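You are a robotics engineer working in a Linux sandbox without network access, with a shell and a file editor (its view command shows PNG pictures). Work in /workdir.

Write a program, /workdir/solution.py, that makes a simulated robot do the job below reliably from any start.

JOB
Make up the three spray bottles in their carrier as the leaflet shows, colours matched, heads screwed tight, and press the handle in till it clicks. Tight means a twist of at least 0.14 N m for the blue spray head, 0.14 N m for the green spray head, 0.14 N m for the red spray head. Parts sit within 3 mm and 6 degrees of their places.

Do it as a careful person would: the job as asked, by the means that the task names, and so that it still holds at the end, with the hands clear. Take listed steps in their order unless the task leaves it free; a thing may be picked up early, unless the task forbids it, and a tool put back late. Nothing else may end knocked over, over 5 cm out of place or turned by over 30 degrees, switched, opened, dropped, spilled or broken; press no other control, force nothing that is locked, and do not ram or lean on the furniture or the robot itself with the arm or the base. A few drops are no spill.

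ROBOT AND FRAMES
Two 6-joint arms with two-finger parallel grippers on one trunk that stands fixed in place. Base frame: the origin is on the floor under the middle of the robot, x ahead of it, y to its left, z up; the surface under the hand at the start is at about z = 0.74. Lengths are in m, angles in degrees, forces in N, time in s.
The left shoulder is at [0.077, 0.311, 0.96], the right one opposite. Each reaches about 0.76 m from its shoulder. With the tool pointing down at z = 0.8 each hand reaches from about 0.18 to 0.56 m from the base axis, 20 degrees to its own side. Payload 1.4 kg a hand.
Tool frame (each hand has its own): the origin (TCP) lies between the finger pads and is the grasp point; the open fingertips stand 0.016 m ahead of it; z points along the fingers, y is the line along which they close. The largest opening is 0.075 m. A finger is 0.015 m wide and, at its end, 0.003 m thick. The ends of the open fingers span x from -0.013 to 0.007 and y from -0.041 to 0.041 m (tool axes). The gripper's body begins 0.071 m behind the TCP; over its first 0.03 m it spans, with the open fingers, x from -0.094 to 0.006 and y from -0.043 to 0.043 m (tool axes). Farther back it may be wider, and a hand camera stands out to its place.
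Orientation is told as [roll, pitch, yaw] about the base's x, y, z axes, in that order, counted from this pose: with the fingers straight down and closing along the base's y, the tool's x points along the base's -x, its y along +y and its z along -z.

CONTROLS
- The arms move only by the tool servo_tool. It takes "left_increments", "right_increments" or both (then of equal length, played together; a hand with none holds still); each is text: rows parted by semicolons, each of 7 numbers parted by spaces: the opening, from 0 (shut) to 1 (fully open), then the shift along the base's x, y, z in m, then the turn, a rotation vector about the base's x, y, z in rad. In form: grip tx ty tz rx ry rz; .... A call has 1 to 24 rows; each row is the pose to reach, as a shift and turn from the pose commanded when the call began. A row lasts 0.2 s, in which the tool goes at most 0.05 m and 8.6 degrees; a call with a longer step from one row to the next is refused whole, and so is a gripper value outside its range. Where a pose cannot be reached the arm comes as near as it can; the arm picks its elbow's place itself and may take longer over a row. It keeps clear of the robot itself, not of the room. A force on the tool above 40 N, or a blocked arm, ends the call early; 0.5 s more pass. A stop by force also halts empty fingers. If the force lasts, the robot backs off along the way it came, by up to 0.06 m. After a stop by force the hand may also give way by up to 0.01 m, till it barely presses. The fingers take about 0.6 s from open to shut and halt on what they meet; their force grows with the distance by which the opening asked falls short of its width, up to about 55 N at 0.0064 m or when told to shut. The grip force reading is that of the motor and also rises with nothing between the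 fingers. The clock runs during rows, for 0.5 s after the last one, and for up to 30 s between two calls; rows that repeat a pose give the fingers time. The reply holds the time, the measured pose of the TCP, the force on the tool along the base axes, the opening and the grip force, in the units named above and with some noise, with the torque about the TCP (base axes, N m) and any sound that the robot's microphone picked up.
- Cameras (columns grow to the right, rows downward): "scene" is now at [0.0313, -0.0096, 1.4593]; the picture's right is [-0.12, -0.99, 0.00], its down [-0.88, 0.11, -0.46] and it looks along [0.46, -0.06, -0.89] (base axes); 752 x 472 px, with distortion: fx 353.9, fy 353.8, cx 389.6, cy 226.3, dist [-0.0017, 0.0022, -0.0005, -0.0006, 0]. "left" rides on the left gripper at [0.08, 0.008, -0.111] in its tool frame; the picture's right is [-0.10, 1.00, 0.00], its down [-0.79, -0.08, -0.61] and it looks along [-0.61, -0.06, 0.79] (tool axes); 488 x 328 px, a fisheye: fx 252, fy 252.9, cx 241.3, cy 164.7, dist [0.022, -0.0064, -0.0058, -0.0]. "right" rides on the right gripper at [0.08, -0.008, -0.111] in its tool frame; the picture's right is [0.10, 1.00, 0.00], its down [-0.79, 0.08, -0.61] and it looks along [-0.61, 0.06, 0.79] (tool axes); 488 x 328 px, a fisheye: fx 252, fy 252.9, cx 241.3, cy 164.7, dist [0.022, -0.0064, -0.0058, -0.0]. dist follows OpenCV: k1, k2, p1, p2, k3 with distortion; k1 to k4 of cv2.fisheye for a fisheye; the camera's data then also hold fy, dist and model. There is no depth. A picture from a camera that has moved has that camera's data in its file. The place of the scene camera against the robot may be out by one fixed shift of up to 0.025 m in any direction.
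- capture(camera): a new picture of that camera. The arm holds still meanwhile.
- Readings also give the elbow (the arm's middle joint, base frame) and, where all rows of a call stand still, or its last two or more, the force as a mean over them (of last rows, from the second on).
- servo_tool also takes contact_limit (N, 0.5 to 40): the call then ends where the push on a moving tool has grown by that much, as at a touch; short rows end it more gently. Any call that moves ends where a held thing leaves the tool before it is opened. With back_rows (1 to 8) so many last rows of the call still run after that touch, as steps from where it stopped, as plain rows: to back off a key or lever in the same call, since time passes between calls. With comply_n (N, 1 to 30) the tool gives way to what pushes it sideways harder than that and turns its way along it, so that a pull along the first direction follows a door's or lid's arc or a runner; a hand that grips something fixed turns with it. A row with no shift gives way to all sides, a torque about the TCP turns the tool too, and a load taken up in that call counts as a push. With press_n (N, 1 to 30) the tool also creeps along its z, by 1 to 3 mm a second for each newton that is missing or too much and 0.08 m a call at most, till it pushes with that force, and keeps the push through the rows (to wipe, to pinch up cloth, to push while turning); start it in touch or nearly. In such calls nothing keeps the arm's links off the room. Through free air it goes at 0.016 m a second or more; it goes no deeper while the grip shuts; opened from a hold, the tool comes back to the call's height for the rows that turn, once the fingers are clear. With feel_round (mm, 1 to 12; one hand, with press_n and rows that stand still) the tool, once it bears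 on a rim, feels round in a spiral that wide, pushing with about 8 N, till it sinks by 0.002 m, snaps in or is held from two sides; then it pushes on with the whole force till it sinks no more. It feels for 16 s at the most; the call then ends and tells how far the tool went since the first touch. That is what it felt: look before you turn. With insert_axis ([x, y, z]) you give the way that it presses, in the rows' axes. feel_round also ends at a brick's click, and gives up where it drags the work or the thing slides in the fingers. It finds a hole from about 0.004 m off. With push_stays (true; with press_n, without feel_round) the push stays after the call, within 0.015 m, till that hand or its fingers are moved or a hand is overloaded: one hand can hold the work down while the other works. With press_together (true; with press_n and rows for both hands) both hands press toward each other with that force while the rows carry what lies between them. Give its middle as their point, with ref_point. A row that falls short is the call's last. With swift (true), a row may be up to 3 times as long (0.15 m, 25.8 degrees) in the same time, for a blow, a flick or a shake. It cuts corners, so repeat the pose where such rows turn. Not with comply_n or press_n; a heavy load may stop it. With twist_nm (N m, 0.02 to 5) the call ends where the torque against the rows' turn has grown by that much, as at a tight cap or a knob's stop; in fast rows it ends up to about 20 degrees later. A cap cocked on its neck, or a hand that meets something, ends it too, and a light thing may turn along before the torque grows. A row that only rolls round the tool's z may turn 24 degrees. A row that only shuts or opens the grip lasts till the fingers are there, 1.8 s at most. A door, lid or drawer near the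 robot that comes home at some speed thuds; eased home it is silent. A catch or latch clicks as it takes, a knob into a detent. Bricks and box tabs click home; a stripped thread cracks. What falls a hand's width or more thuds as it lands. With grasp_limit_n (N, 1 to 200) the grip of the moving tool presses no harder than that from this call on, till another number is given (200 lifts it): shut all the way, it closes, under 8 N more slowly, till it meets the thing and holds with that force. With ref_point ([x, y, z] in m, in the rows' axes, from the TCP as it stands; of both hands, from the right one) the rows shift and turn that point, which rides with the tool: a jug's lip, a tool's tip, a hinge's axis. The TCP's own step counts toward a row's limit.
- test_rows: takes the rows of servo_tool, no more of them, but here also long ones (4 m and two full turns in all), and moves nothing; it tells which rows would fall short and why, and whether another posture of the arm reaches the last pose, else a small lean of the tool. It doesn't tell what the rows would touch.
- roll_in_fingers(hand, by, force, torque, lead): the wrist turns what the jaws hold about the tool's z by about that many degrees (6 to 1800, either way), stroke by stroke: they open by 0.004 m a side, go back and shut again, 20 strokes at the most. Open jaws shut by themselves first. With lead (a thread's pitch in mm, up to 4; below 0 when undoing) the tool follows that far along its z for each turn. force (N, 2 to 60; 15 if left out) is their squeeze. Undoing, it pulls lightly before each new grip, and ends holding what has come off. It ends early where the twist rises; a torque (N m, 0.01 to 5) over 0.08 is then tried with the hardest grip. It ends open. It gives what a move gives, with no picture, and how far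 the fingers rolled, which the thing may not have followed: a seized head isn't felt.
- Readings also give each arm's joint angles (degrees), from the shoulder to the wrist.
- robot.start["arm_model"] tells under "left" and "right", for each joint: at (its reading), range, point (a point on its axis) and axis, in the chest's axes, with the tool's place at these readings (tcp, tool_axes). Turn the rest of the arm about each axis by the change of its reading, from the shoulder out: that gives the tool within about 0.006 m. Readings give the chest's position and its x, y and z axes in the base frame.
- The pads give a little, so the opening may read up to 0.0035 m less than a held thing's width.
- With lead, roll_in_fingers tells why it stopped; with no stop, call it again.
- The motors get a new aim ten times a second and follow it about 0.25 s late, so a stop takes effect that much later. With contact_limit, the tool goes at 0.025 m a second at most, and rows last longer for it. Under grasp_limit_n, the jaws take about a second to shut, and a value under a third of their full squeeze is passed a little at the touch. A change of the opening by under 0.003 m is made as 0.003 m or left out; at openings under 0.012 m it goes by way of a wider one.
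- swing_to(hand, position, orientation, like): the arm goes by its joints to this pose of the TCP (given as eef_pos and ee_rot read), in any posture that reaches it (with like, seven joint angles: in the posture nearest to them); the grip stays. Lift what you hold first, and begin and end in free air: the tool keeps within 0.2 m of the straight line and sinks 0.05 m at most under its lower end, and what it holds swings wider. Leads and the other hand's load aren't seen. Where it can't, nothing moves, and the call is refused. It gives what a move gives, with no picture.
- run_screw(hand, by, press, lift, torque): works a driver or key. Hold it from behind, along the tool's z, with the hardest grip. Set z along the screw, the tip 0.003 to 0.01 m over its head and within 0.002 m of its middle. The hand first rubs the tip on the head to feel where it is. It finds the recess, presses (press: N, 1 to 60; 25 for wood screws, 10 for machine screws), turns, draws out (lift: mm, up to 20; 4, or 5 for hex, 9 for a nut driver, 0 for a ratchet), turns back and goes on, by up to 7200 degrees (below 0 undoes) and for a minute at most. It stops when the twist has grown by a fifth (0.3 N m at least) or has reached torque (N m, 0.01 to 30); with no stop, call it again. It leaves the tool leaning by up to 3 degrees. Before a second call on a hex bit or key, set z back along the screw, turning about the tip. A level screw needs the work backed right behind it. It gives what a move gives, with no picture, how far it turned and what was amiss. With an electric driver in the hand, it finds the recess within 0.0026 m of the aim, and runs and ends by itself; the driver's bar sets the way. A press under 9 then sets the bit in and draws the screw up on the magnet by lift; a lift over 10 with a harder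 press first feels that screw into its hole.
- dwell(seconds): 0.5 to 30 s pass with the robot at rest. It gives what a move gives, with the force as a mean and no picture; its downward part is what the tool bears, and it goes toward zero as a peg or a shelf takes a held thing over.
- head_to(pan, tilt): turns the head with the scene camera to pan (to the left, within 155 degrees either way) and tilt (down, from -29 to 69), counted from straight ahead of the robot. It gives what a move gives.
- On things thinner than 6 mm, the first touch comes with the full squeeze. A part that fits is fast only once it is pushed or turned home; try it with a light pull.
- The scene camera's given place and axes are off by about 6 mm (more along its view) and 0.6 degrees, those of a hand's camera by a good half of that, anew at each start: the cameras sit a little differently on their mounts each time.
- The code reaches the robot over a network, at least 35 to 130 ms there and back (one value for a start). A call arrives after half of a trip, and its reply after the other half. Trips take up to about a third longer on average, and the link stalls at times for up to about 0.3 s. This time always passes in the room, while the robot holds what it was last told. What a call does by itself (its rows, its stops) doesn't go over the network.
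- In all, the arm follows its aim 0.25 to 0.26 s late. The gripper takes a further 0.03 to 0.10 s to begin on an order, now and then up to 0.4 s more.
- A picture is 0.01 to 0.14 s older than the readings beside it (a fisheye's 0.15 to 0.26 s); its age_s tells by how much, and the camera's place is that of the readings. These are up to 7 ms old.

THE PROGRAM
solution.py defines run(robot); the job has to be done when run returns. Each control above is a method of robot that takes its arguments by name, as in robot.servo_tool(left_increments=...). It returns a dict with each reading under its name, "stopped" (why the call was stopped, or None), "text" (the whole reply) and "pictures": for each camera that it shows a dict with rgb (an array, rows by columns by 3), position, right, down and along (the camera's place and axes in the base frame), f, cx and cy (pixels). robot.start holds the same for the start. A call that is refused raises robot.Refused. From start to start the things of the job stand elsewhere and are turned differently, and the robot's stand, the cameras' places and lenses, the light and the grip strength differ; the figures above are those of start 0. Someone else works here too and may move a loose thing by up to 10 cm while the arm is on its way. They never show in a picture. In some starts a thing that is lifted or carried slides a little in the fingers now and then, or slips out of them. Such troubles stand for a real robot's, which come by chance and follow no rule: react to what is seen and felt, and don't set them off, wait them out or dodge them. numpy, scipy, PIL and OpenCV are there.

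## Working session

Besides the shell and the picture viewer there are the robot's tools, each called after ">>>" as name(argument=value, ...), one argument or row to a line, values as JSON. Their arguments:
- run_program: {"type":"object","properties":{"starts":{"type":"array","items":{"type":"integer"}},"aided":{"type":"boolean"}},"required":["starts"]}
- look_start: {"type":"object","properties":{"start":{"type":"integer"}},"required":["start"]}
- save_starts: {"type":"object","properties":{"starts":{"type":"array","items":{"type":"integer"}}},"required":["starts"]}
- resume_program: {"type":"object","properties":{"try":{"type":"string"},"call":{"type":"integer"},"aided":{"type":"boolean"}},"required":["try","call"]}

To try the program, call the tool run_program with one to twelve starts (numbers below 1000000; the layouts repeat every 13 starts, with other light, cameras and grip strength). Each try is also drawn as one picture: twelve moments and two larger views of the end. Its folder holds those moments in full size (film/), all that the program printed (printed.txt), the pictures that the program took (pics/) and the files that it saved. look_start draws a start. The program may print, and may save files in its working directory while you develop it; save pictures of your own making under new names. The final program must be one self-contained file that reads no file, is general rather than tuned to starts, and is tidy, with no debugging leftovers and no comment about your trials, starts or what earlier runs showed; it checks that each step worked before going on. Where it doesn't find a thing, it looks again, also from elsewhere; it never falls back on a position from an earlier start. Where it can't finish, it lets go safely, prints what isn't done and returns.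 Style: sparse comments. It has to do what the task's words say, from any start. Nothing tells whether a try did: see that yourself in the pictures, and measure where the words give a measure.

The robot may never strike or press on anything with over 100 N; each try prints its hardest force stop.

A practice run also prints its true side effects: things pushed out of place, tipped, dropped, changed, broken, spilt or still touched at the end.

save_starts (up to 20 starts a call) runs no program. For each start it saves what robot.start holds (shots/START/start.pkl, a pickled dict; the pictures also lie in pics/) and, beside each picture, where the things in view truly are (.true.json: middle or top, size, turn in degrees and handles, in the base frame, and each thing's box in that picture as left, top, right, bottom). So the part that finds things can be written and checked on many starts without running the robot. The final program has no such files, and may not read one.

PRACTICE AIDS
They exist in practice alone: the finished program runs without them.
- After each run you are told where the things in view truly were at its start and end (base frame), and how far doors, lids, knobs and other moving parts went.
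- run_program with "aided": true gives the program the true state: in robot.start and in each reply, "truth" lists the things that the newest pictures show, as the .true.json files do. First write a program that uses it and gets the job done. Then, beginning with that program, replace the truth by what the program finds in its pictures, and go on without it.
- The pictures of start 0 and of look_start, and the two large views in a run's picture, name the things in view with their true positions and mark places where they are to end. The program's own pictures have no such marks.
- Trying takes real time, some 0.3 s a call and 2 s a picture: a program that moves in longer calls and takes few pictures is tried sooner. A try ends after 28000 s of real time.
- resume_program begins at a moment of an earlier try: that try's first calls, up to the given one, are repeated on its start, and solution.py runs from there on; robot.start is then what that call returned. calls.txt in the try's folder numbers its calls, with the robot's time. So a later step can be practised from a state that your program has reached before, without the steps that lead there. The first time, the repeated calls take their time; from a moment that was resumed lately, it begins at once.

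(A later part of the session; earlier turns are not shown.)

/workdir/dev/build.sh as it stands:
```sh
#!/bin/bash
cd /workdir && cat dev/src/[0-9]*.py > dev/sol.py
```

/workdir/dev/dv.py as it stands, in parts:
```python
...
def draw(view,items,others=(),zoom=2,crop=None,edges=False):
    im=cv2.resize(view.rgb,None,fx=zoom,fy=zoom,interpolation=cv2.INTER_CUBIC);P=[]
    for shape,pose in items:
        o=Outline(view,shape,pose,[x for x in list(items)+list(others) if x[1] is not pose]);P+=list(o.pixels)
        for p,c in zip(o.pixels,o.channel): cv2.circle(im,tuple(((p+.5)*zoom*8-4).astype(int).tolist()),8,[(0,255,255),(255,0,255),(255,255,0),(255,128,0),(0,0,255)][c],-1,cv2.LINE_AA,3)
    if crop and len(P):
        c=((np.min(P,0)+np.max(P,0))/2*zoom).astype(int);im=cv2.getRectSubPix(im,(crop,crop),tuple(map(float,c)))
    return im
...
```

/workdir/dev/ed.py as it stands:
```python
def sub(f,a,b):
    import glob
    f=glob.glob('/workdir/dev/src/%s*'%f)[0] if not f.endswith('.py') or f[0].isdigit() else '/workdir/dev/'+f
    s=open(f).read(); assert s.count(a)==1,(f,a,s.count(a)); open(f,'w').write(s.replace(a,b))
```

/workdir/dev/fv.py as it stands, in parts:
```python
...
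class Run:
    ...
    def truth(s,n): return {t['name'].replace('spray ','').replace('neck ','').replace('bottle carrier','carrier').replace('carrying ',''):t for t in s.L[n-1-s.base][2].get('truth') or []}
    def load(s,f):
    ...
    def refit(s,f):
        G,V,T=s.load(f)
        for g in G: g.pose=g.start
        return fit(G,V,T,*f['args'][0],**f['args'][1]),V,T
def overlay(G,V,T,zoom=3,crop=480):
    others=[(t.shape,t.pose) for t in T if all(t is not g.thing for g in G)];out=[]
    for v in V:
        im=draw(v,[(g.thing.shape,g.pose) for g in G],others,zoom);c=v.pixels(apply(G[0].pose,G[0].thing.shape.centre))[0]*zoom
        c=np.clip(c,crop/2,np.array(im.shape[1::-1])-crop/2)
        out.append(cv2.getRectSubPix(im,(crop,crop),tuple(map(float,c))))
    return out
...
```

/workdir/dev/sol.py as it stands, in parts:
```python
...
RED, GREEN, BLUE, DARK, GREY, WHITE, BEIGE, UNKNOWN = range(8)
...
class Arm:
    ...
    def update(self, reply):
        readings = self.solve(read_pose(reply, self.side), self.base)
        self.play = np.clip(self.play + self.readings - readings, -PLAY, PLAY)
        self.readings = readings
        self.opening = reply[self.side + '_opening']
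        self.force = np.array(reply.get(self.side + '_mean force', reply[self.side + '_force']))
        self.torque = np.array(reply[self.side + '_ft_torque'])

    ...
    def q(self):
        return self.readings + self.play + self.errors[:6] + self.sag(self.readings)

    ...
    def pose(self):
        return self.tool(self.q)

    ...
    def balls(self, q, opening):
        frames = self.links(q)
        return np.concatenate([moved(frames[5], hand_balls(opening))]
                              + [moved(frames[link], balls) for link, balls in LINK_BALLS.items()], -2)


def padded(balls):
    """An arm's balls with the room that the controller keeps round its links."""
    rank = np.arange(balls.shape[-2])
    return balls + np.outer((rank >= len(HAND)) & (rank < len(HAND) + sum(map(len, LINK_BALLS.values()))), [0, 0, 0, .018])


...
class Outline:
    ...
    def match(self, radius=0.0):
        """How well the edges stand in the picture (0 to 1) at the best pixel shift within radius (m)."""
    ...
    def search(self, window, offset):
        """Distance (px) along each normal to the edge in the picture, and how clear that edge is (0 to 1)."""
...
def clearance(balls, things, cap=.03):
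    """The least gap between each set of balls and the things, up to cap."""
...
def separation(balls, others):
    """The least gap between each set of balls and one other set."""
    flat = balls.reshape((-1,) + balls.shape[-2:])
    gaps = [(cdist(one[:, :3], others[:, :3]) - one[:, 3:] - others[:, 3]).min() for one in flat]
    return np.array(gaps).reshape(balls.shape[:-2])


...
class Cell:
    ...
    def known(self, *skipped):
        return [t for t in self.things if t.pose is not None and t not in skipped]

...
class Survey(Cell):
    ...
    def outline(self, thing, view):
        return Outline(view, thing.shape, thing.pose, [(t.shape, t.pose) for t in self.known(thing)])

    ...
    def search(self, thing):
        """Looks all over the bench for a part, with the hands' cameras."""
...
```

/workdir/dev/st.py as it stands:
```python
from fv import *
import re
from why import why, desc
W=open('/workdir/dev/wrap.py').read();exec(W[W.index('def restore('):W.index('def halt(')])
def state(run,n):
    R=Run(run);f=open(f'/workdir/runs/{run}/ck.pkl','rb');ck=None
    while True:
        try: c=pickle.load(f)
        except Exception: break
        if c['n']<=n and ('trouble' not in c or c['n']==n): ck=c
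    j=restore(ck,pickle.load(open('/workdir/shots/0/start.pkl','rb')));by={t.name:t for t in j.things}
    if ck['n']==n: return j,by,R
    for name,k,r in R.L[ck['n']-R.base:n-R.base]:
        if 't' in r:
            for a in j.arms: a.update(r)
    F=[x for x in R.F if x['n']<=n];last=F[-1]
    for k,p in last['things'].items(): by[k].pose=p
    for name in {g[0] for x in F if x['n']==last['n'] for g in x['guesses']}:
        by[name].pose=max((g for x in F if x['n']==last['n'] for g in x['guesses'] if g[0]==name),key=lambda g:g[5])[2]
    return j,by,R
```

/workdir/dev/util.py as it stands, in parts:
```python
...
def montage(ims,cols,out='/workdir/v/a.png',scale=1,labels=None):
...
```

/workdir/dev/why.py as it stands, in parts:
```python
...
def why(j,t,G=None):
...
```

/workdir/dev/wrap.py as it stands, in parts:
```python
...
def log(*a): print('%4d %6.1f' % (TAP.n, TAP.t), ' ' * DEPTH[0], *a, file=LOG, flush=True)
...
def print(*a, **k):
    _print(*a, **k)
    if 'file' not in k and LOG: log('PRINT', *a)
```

```bash
cd /workdir/runs; grep -h "fit inspect" 035_start16/log.txt | sed -E 's/ +/ /g' | cut -c1-200 | sed -n '1,3p;9,14p'; echo; grep -h "fit inspect" 035_start7/log.txt | sed -E 's/ +/ /g'| cut -c1-200 | sed -n '1,2p;7,12p'; echo; grep -B7 -m1 "PRINT" 035_start4/log.txt | sed -E 's/ +/ /g'| cut -c1-200; echo; grep -B7 -m1 "does not sit" 035_start17/log.txt | sed -E 's/ +/ /g'| cut -c1-200; echo;  grep -B6 -A8 -m1 "PRINT" 035_start11/log.txt | sed -E 's/ +/ /g'| cut -c1-200
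```

```text
 567 1148.5 fit inspect carrier 0.68/426 [-0.4 0.3 -0.1 -0. -0.1 -0.2] | red bottle 0.33/97 [-0.7 0.7 -0.8 0. -0.1 0. ] | red head 0.85/249 [-0. 0.7 0.9 -0.3 -1. 0. ]
 577 1167.0 fit inspect carrier 0.68/426 [ 0.1 0.5 -0.1 0. -0.1 -0.1] | red bottle 0.33/100 [-0.5 0.9 -0.8 0. 0.1 0. ] | red head 0.86/246 [ 0.2 0.8 1. -0.3 -0.9 0. ]
 587 1185.6 fit inspect carrier 0.68/420 [-0.2 0.5 0.1 0.1 -0.1 -0.1] | red bottle 0.33/99 [-0.7 0.8 -0.5 0.1 0. 0. ] | red head 0.87/244 [ 0.1 0.8 1. -0.6 -0.9 -0.2]
 914 1883.4 fit inspect carrier 0.67/306 [ 0.1 0.9 0. 0.2 -0.1 -0.1] | blue bottle 0.51/106 [-2. 0.2 -0.4 0.2 -0.2 0. ] | blue head 0.86/260 [-0.3 0.5 1.6 0. 1. -0.7]
 955 1978.3 fit inspect carrier 0.72/528 [ 0.8 0. -0.3 0. -0. 0. ] | blue bottle 0.36/83 [ 1.8 0.5 -1.7 0.2 0.1 0. ] | blue head 0.83/276 [ 0.8 -0. 0.6 0.8 -1. -0.7]
 962 1995.7 fit inspect carrier 0.67/360 [-1.1 -0.2 0.3 -0.1 0.1 -0.1] | red bottle 0.31/83 [-1. 1.1 -0.2 0.1 -0.4 0. ] | red head 0.85/239 [-0.1 1.3 0.9 -1.1 -0.1 -0.4]
 972 2014.2 fit inspect carrier 0.68/355 [-0.7 0.2 0.1 -0.1 0.1 0. ] | red bottle 0.30/81 [-0.8 1.3 -0.4 -0.2 -0.2 0. ] | red head 0.86/245 [ 0.1 1.4 0.9 -0.7 -0.3 0.1]
 982 2032.7 fit inspect carrier 0.68/359 [-1. -0.3 0.1 -0.1 0.1 -0.1] | red bottle 0.30/81 [-1. 1. -0.4 -0.1 -0.4 0. ] | red head 0.87/243 [-0.1 1. 0.9 -0.9 -0.2 -0.3]
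 992 2051.4 fit inspect carrier 0.69/361 [-0.9 -0.1 0.1 -0.1 0.1 -0. ] | red bottle 0.31/80 [-0.8 1.3 -0.3 -0.1 -0.5 -0. ] | red head 0.86/243 [-0. 1.2 0.9 -0.7 -0.4 0.1]

 505 968.9 fit inspect carrier 0.65/364 [ 0.1 -0.8 -1.2 -0.1 -0.2 -0. ] | red bottle 0.28/79 [ 0.9 0.6 1.7 0.2 -0.5 -0. ] | red head 0.84/228 [-1. 1. -0.5 -0.8 -0.8 -0.3]
 514 986.5 fit inspect carrier 0.65/365 [ 0.1 -0.9 -1.1 -0.1 -0.2 -0.1] | red bottle 0.29/80 [ 1. 0.7 1.5 0.4 -0.4 -0. ] | red head 0.85/225 [-0.9 0.9 -0.4 -1.2 -0.7 -0.3]
 684 1333.4 fit inspect carrier 0.57/319 [ 0.6 -1.2 -0.8 -0.3 -0.3 0.1] | green bottle 0.33/89 [ 0.3 0.8 1. -0.3 -0.4 -0. ] | green head 0.86/277 [-1.4 -0. -0.2 -1.8 -0.8 0.7]
 692 1346.6 fit inspect carrier 0.56/319 [ 0.5 -1.1 -1. -0.3 -0.3 0.1] | green bottle 0.33/90 [ 0.2 0.9 0.8 -0.6 -0.4 -0. ] | green head 0.84/279 [-1.3 0.5 -0.3 -1.7 -1. 0.6]
 700 1359.6 fit inspect carrier 0.57/317 [ 0.6 -1.3 -1. -0.2 -0.2 0.1] | green bottle 0.34/89 [ 0.5 0.7 0.7 -0.5 -0.6 -0. ] | green head 0.85/273 [-1.2 0. -0.3 -1.9 -0.9 0.7]
 708 1372.6 fit inspect carrier 0.57/321 [ 0.5 -1. -0.7 -0.3 -0.3 0.1] | green bottle 0.34/87 [ 0.3 1. 0.7 -0.3 -0.2 -0. ] | green head 0.85/275 [-1.2 0. -0. -1.7 -0.6 0.8]
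 716 1385.6 fit inspect carrier 0.57/318 [ 0.7 -0.6 -0.8 -0.3 -0.3 0.1] | green bottle 0.33/87 [ 0.2 1.2 1. -0.5 -0.3 -0. ] | green head 0.83/281 [-1.1 0.8 -0.3 -1.7 -1. 0.8]
 724 1398.7 fit inspect carrier 0.57/315 [ 0.8 -0.8 -0.9 -0.3 -0.3 0.1] | green bottle 0.34/89 [ 0.4 1. 0.8 -0.6 -0.3 -0. ] | green head 0.83/281 [-1.1 0.4 -0.2 -1.8 -0.9 0.8]

 318 633.6 slide L miss [-0.2 -0.7 1.6 0. 0. -0.5] F [ 0.3 0.2 -0.8] part [-0.2 -0.7 1.6]
 319 633.6 fit measure_hold dip tube 2 0.83/71 [-0.3 0.1 0.4 0.9 -1.8 -0.7]
 319 633.6 ===== advance dip tube 2 blue bottle
 319 633.6 insert L blue bottle
 322 642.2 look R [ -7. -21. 3.]
 324 646.9 look R [-29. 3. -1.]
 325 646.9 fit measure_hold dip tube 2 0.80/224 [-2.2 -0. 0.4 0.1 1.4 -0.2] | blue bottle 0.25/104 [ 0.8 -0.1 -1.6 -0.3 -0.5 -0. ]
 325 646.9 PRINT Trying again: the blue bottle is not seen where it should be.

 338 644.8 fit check_seated dip tube 1 0.33/64 [-1. 1.2 -0.8 -0.5 -0.1 0. ] | red bottle 0.40/76 [ 0.3 1.3 0.1 0.2 -0.2 -0. ]
 338 644.8 check_seated False [ 0.2 0.2 1.6 0.1 -0. 0. ]
 341 652.4 look R [-19. -2. 10.]
 343 657.4 look R [ -4. -22. -0.]
 343 657.4 fit check_seated dip tube 1 0.29/63 [-3.3 -0.4 -0.3 -0.1 -1.7 0. ] | red bottle 0.60/181 [-0.8 -0.2 1.5 -0.2 -0.5 -0. ]
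 343 657.4 fit check_seated dip tube 1 0.29/63 [-3.5 -0.4 -1.9 -0.1 -1.9 0. ] | red bottle 0.60/181 [-0.9 -0.3 1.5 -0.1 -0.5 0. ]
 343 657.4 check_seated False [ 0.2 0.2 1.6 0.1 -0. 0. ]
 343 657.4 PRINT Trying again: the dip tube 1 does not sit right.

 275 517.0 fit check_seated green ring 0.76/111 [ 0.2 -0.1 -6.4 -0.8 1. 0. ] | green bottle 0.54/129 [ 0.5 0.1 -0.1 -0.1 -0.5 0. ]
 275 517.0 check_seated True [ 0.7 -0.2 0.4 1.4 -0.5 0. ]
 275 517.0 fit_in dip tube 1 blue bottle
 275 517.0 ===== advance dip tube 1 blue bottle
 275 517.0 refresh
 278 524.4 !! servo_tool {'right hand out of reach, approached as far as the arm can': "row 1 (row 1: the arm would meet the robot's body; short by 0.017 m and 4.0 degrees)"}
 278 524.4 PRINT Trying again: the right arm stopped on its way: right hand out of reach, approached as far as the arm can.
 278 524.4 ===== recover
 278 524.4 recover
 280 525.4 refresh
 281 526.3 !! servo_tool {'right hand out of reach, approached as far as the arm can': "row 1 (row 1: the arm would meet the robot's body; short by 0.017 m and 4.0 degrees)"}
 281 526.3 PRINT Trying again: the right arm stopped on its way: right hand out of reach, approached as far as the arm can.
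 281 526.3 ===== recover
 281 526.3 recover
 283 527.3 refresh
```

```bash
cd /workdir/dev; export OMP_NUM_THREADS=1; cat > t7.py <<'E'
from fv import *
ims=[];lab=[]
for run,n,k in [('035_start4',325,0),('035_start17',343,0),('035_start7',505,1)]:
    R=Run(run);f=[x for x in R.F if x['n']==n][0];G,V,T=R.load(f)
    G=G[k:]+G[:k]
    o=overlay(G,V[-2:],T,zoom=3,crop=450);ims+=o;lab+=[run]*len(o)
montage(ims,3,labels=lab)
E
python t7.py; ls /workdir/v
```

```text
a.png
b.png
m0.png
m1.png
m2.png
o1.txt
o2.txt
```

View /workdir/v/a.png

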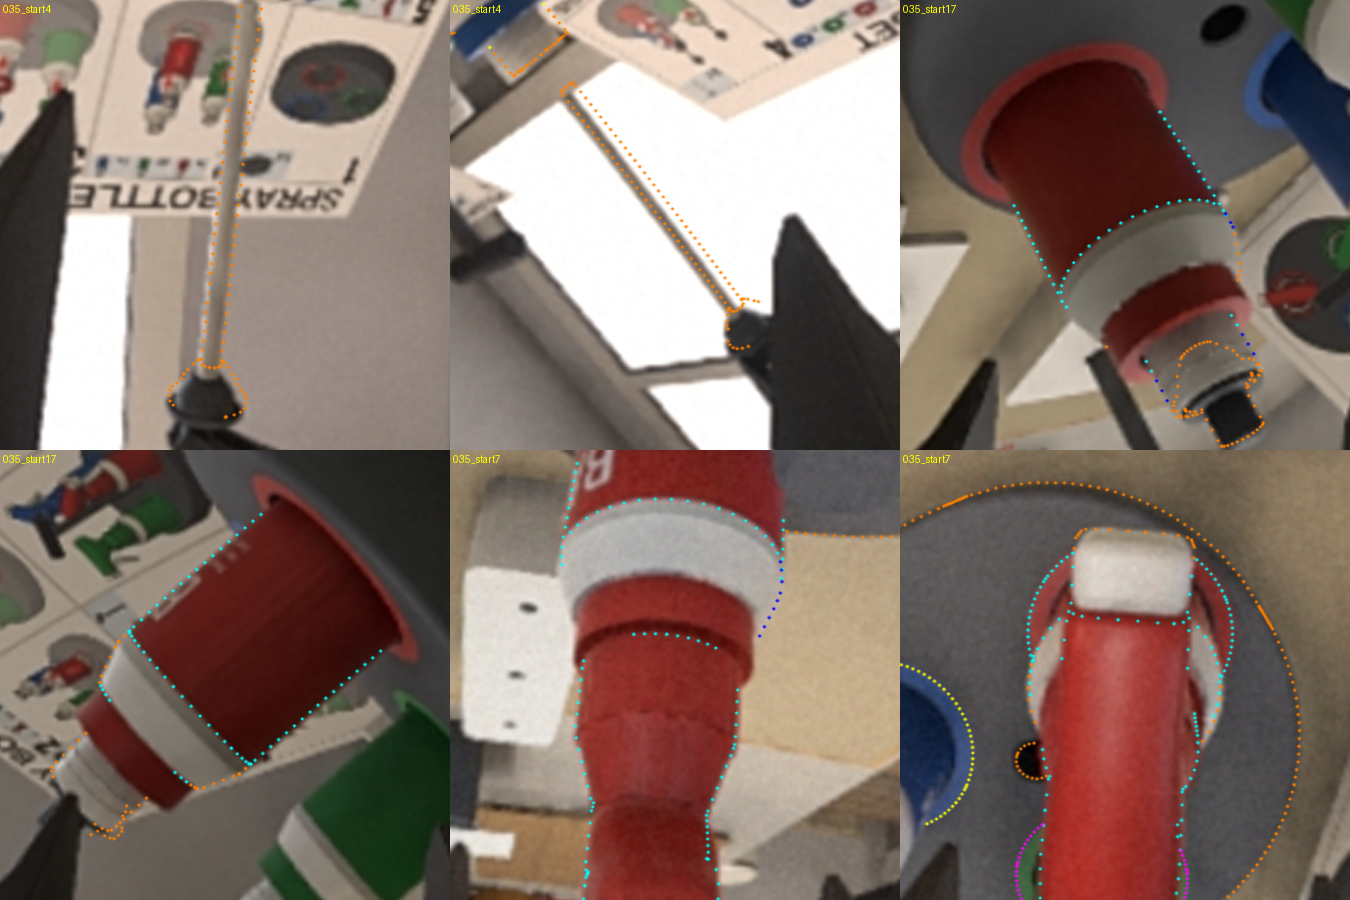

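```bash
cd /workdir/dev; export OMP_NUM_THREADS=1; grep -m1 "PRINT.*out of reach" ../runs/035_start{10,9}/log.txt | cut -c1-100; cat > t6.py <<'E'
from st import *
import re
def first(run,pat): return int(next(l for l in open(f'/workdir/runs/{run}/log.txt') if re.search(pat,l)).split()[0])
if __name__=='__main__':
  for run,name in (('035_start10','blue ring'),('035_start9','blue head')):
    n=first(run,'PRINT.*out of reach');j,by,R=state(run,n);t=by[name];print(t.pose.round(2)[:3]);why(j,t)
    ims=globals().get('ims',[]);f=[x for x in R.F if x['n']==n and x['guesses'][0][0]==name][0];G,V,T=R.load(f);ims+=[cv2.resize(v.rgb,None,fx=1.3,fy=1.3) for v in V]
  montage(ims,2)
E
python t6.py
```

```text
../runs/035_start10/log.txt: 247  462.9   PRINT Trying again: the blue ring is out of reach.
../runs/035_start9/log.txt: 448  853.1   PRINT Trying again: the blue head is out of reach.
[[ 1.   -0.   -0.01  0.6 ]
 [ 0.    1.    0.02  0.12]
 [ 0.01 -0.02  1.    0.75]]
blue ring [0.597 0.118 0.751] yaw 0 bench [0.081 0.285 0.002] [np.float64(0.567), np.float64(0.681)]
   left gap -0.8 board free 23 w7 t31 z [ 0.13 -0.52 -0.84] y [ 0.85  0.49 -0.18] [ 14.  65.  53.  45.  62. -39.]
   right gap -19.5 dip tube 1 free 12 w39 t50 z [ 0.49  0.58 -0.65] y [-0.77  0.64 -0.02] [ 36.  78.  40.  13.  80. -10.]
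[[-0.63 -0.18  0.76  0.77]
 [-0.76 -0.1  -0.65 -0.23]
 [ 0.19 -0.98 -0.07  0.76]]
blue head [ 0.793 -0.264  0.764] yaw -130 bench [-0.106 -0.349  0.015] [np.float64(0.925), np.float64(0.734)]
  left unreach
   right gap -17.3 rack free 5 w33 t120 z [ 0.89  0.31 -0.35] y [0.28 0.23 0.93] [ -5.  93.  32. -13.  68.  74.]
   right gap -18.9 red head free 23 w33 t135 z [ 0.95  0.06 -0.3 ] y [0.28 0.23 0.93] [ -1.  86.  51. -29.  86.  77.]
```

View /workdir/v/a.png

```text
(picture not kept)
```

```bash
cd /workdir/dev; export OMP_NUM_THREADS=1; python - <<'E'
from ed import sub
sub('40',"np.where(other <= BLUE, -.002, -.008))","np.where((other <= BLUE) | (other == WHITE), -.0025, -.008))")
sub('40',"""        self.pose, self.covariance, self.score, self.support = pose, np.diag(sigma ** 2), 0.0, 0.0
""","""        self.pose, self.covariance = pose, np.diag(sigma ** 2)
        self.score = self.agreement = self.support = 0.0

    @property
    def borne_out(self):
        \"\"\"Whether what shows of the thing, be it little, stands in the pictures.\"\"\"
        return self.agreement > .38 and self.support > 12
""")
sub('40',"""        guess.covariance, guess.score, guess.support = covariance[6 * i:6 * i + 6, 6 * i:6 * i + 6], 0.0, 0.0
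""","""        guess.covariance = covariance[6 * i:6 * i + 6, 6 * i:6 * i + 6]
        guess.score = guess.agreement = guess.support = 0.0
""")
sub('40',"""        weight = outline.weight.sum()
        guess.score += (outline.match()[0] - guess.score) * weight / (guess.support + weight)
        guess.support += weight
""","""        score, weight = outline.match()[0], outline.weight.sum()
        guess.support += weight
        guess.score += (score - guess.score) * weight / guess.support
        guess.agreement += (score / outline.trust - guess.agreement) * weight / guess.support
""")
E
./build.sh; cat > t7.py <<'E'
from fv import *
import collections
D=collections.defaultdict(list)
for s in (4,17,7,16,25,9):
    R=Run(f'035_start{s}');last={}
    for f in R.F:
        if f['who'] in('inspect','check_seated','measure_hold'):
            k=(f['n'],f['who'])
            if k not in last or f['guesses'][0][5]>last[k]['guesses'][0][5]: last[k]=f
    for f in last.values():
        G,V,T=R.refit(f)
        for i,g in enumerate(G): D[f['who'],i,g.thing.kind].append((g.agreement,g.support,g.score,s,f['n']))
for k,v in sorted(D.items()):
    v.sort();print(k,len(v),'median %.2f'%v[len(v)//2][0],'low',' '.join('%.2f/%d(%.2f %d:%d)'%x for x in v[:3]),'minsup %d'%min(x[1] for x in v))
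E
python t7.py
```

```text
('check_seated', 0, 'bottle') 18 median 0.77 low 0.65/135(0.49 25:165) 0.66/182(0.54 4:134) 0.66/188(0.55 17:137) minsup 129
('check_seated', 0, 'head') 11 median 0.81 low 0.67/180(0.64 25:514) 0.72/164(0.66 7:602) 0.79/224(0.75 25:569) minsup 116
('check_seated', 0, 'ring') 19 median 0.89 low 0.66/49(0.37 9:248) 0.80/144(0.74 16:290) 0.81/73(0.66 4:231) minsup 12
('check_seated', 0, 'tube') 19 median 0.62 low 0.25/55(0.15 25:465) 0.29/89(0.22 4:299) 0.49/59(0.32 17:338) minsup 21
('check_seated', 1, 'bottle') 49 median 0.68 low 0.28/173(0.22 16:360) 0.29/177(0.23 25:470) 0.40/98(0.27 9:409) minsup 16
('check_seated', 1, 'carrier') 18 median 0.86 low 0.65/573(0.58 16:150) 0.68/263(0.47 7:137) 0.75/171(0.52 25:229) minsup 171
('inspect', 0, 'carrier') 60 median 0.89 low 0.79/370(0.62 7:532) 0.80/370(0.51 7:905) 0.80/221(0.41 25:685) minsup 102
('inspect', 1, 'bottle') 60 median 0.55 low 0.49/75(0.27 7:929) 0.51/76(0.28 7:945) 0.52/75(0.28 7:937) minsup 65
('inspect', 2, 'head') 60 median 0.90 low 0.64/264(0.60 7:826) 0.65/319(0.62 9:1063) 0.80/299(0.79 7:881) minsup 225
('measure_hold', 0, 'bottle') 40 median 0.85 low 0.55/51(0.41 7:153) 0.59/119(0.50 9:106) 0.59/154(0.57 16:164) minsup 51
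('measure_hold', 0, 'head') 41 median 0.83 low 0.56/207(0.46 25:560) 0.69/320(0.60 25:503) 0.73/93(0.62 16:816) minsup 43
('measure_hold', 0, 'ring') 42 median 0.87 low 0.45/211(0.41 9:286) 0.47/186(0.42 9:279) 0.51/214(0.46 9:273) minsup 60
('measure_hold', 0, 'tube') 46 median 0.85 low 0.61/64(0.52 9:423) 0.62/194(0.55 16:338) 0.64/258(0.61 16:383) minsup 34
('measure_hold', 1, 'bottle') 57 median 0.71 low 0.39/105(0.24 4:338) 0.39/106(0.25 4:375) 0.40/103(0.25 4:388) minsup 62
('measure_hold', 1, 'carrier') 18 median 0.87 low 0.71/568(0.62 16:100) 0.80/346(0.69 25:220) 0.80/564(0.72 25:188) minsup 346
```

```bash
cd /workdir/dev; export OMP_NUM_THREADS=1; cat > t8.py <<'E'
from st import *
j,by,R=state('035_start11',278)
for a in j.arms: print(a.side,a.q.round(),a.pose[:3,3],a.refused)
for n in range(270,282):
    name,k,r=R.L[n-1]
    if 't' in r: print(n,name,[x for x in k][:1],np.round(r['right_joint angles']),r['right_eef_pos'],np.round(r['left_joint angles']),r['left_eef_pos'],str(odd(r))[-90:])
a,b=j.arms[1],j.arms[0];A=a.balls(a.q,a.opening);B=b.balls(b.q,b.opening)
print('sep',separation(A,B),separation(padded(A),padded(B)),'trunk',clearance(A,j.things[:1],.2))
E
python t8.py; grep -h "close_in.*bottle\|PRINT.*bottle" ../runs/035_start{19,20}/log.txt | cut -c1-110;  grep -B6 -m1 "PRINT.*hold of the green" ../runs/035_start19/log.txt | sed -E 's/ +/ /g'| cut -c1-200
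```

```text
left [-49. -20. 108.  68.  91. -19.] [0.218 0.49  1.041] []
right [ 36. -56. 157.  18.  89.  -1.] [ 0.248 -0.15   0.964] [array([ 36.079, -55.627, 157.163,  18.485,  89.01 ,  -0.861])]
270 servo_tool ['left_increments'] [ 37. -56.   0. 157.  22.  88.  -0.] [0.2417, -0.1569, 0.9506] [ 56.  45.   0.  70.  61. 120. -95.] [0.4265, -0.0214, 0.9025] {}
271 servo_tool ['left_increments'] [ 37. -56.   0. 157.  22.  88.  -0.] [0.2417, -0.1569, 0.9506] [ 56.  45.   0.  73.  58. 120. -94.] [0.4246, -0.0202, 0.888] {}
272 servo_tool ['left_increments'] [ 37. -56.   0. 157.  22.  88.  -0.] [0.2417, -0.1569, 0.9505] [ 56.  46.   0.  73.  58. 120. -94.] [0.4243, -0.0194, 0.8847] {}
273 servo_tool ['left_increments'] [ 37. -56.   0. 157.  22.  88.  -0.] [0.2417, -0.1569, 0.9505] [ 56.  43.   0.  52.  80. 120. -95.] [0.425, -0.0189, 0.9943] {}
276 servo_tool ['left_increments'] [ 37. -56.   0. 157.  22.  88.  -0.] [0.2417, -0.1568, 0.9505] [-20.  -2.   0.  92.  70.  98. -40.] [0.3297, 0.4518, 1.0537] {}
277 servo_tool ['left_increments'] [ 37. -56.   0. 157.  22.  88.  -0.] [0.2417, -0.1569, 0.9504] [-49. -20.   0. 108.  66.  90. -19.] [0.2055, 0.4911, 1.0436] {}
278 servo_tool ['right_increments'] [ 36. -56.   0. 157.  22.  88.  -0.] [0.2429, -0.1583, 0.95] [-50. -20.   0. 108.  66.  90. -19.] [0.2052, 0.4913, 1.0436] ': "row 1 (row 1: the arm would meet the robot's body; short by 0.017 m and 4.0 degrees)"}
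279 dwell ['seconds'] [ 36. -56.   0. 157.  22.  88.  -0.] [0.2429, -0.1583, 0.9501] [-50. -20.   0. 108.  66.  90. -19.] [0.2052, 0.4913, 1.0435] {}
281 servo_tool ['right_increments'] [ 36. -56.   0. 157.  22.  88.  -0.] [0.2429, -0.1583, 0.9501] [-50. -20.   0. 108.  66.  90. -19.] [0.2052, 0.4913, 1.0435] ': "row 1 (row 1: the arm would meet the robot's body; short by 0.017 m and 4.0 degrees)"}
sep 0.36034725086273345 0.34234725086273343 trunk 0.026507622718811033
  73  124.7   PRINT Trying again: the green bottle has moved.
  88  150.3   PRINT Trying again: the left hand did not get hold of the green bottle.
 103  175.9   PRINT Trying again: the left hand did not get hold of the green bottle.
 118  200.5   PRINT Trying again: the left hand did not get hold of the green bottle.
 131  222.6    close_in (L,green bottle) w52 t120 open 50.3
 142  248.8    close_in (R,green bottle) w25 t70 open 24.6
 176  312.0    close_in (L,blue bottle) w25 t60 open 24.4
 211  380.5    close_in (L,red bottle) w25 t70 open 24.3
  79  140.4   PRINT Trying again: the left hand did not get hold of the green bottle.
  92  162.7    close_in (L,green bottle) w52 t90 open 49.8
 105  189.9    close_in (R,green bottle) w25 t20 open 24.2
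 143  262.6    close_in (R,red bottle) w25 t70 open 24.4
 171  323.3    close_in (R,blue bottle) w25 t0 open 24.4
 82 137.4 pick L green bottle 1422 ()
 85 144.4 fit confirm green bottle 0.82/549 [-0.1 -0.3 -0.3 -0.1 -0.1 -0.2]
 86 146.9 !! servo_tool {'stopped': "stopped in row 5 (left hand): the force on the tool changed by as much as was asked; the commanded pose now lies on the row's line, as far along as the tool got", 
 86 146.9 slide L miss [ 2.5 1.7 17.6 0.5 -0.3 0.1] F [1. 0.9 2.9] CL
 86 146.9 let_go L 0.068
 88 150.3 withdraw L [ 1.1 -0.7 -70. 0.4 0.1 -0. ] F [ 0.2 0.4 -0.5]
 88 150.3 PRINT Trying again: the left hand did not get hold of the green bottle.
```

```bash
cd /workdir/dev; export OMP_NUM_THREADS=1; cat > t8.py <<'E'
from st import *
import re
ims=[]
for run,ns in (('035_start19',(85,100,115)),('035_start20',(76,))):
  for n in ns:
    j,by,R=state(run,n);F=[f for f in R.F if f['who']=='confirm' and abs(f['n']-n)<4];f=F[0];n=f['n'];j,by,R=state(run,n)
    G,V,T=R.load(f);ims.append(draw(V[0],[(G[0].thing.shape,G[0].pose)],zoom=1.3))
    t=by['green bottle'];print(run,n,t.centre,t.pose[:3,2],R.truth(n).get('green bottle',{}).get('centre'))
    a=j.arms[0];name,k,r=R.L[n];a.update(r);B=a.balls(a.q,a.opening)
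    print('  stop at',a.pose[:3,3],'z',a.pose[:3,2],'y',a.pose[:3,1],'F',a.force,a.torque,'q',a.q.round(),sorted((round(float(clearance(B,[o],.05))*1e3,1),o.name) for o in j.known())[:3])
montage(ims,2)
E
python t8.py
```

```text
035_start19 85 [0.467 0.424 0.763] [-0.502  0.865  0.011] [0.463, 0.425, 0.766]
  stop at [0.466 0.432 0.78 ] z [-0.001  0.017 -1.   ] y [0.864 0.503 0.008] F [1.  0.9 2.9] [-0.12 -0.2  -0.01] q [-12.  48.  84.  48.  91. -72.] [(5.0, 'green bottle'), (13.8, 'feeder'), (18.7, 'left clutter')]
035_start19 100 [0.467 0.424 0.763] [-0.5    0.866  0.009] [0.463, 0.425, 0.766]
  stop at [0.465 0.432 0.78 ] z [-0.     0.012 -1.   ] y [0.865 0.502 0.006] F [ 1.  -0.1  2.5] [-0.02 -0.1   0.  ] q [-12.  47.  85.  48.  91. -72.] [(5.9, 'green bottle'), (15.0, 'feeder'), (18.8, 'left clutter')]
035_start19 115 [0.467 0.424 0.763] [-0.5    0.866  0.007] [0.463, 0.425, 0.766]
  stop at [0.46  0.425 0.797] z [-0.004  0.34  -0.94 ] y [0.852 0.494 0.175] F [-0.8  0.6 -0.3] [-0.02 -0.03  0.04] q [ -5.  45.  90.  44. 110. -63.] [(12.1, 'green bottle'), (16.9, 'feeder'), (32.3, 'left clutter')]
035_start20 73 [0.365 0.238 0.766] [ 0.054 -0.999  0.004] [0.361, 0.259, 0.766]
  stop at [0.367 0.185 0.77 ] z [-0.182  0.335 -0.924] y [ 0.983  0.051 -0.175] F [ 0.01 -0.23 -0.15] [-0.02  0.02  0.02] q [ 34.  49.  90.  60. 100. -53.] [(3.1, 'green bottle'), (3.3, 'board'), (9.4, 'table')]
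```

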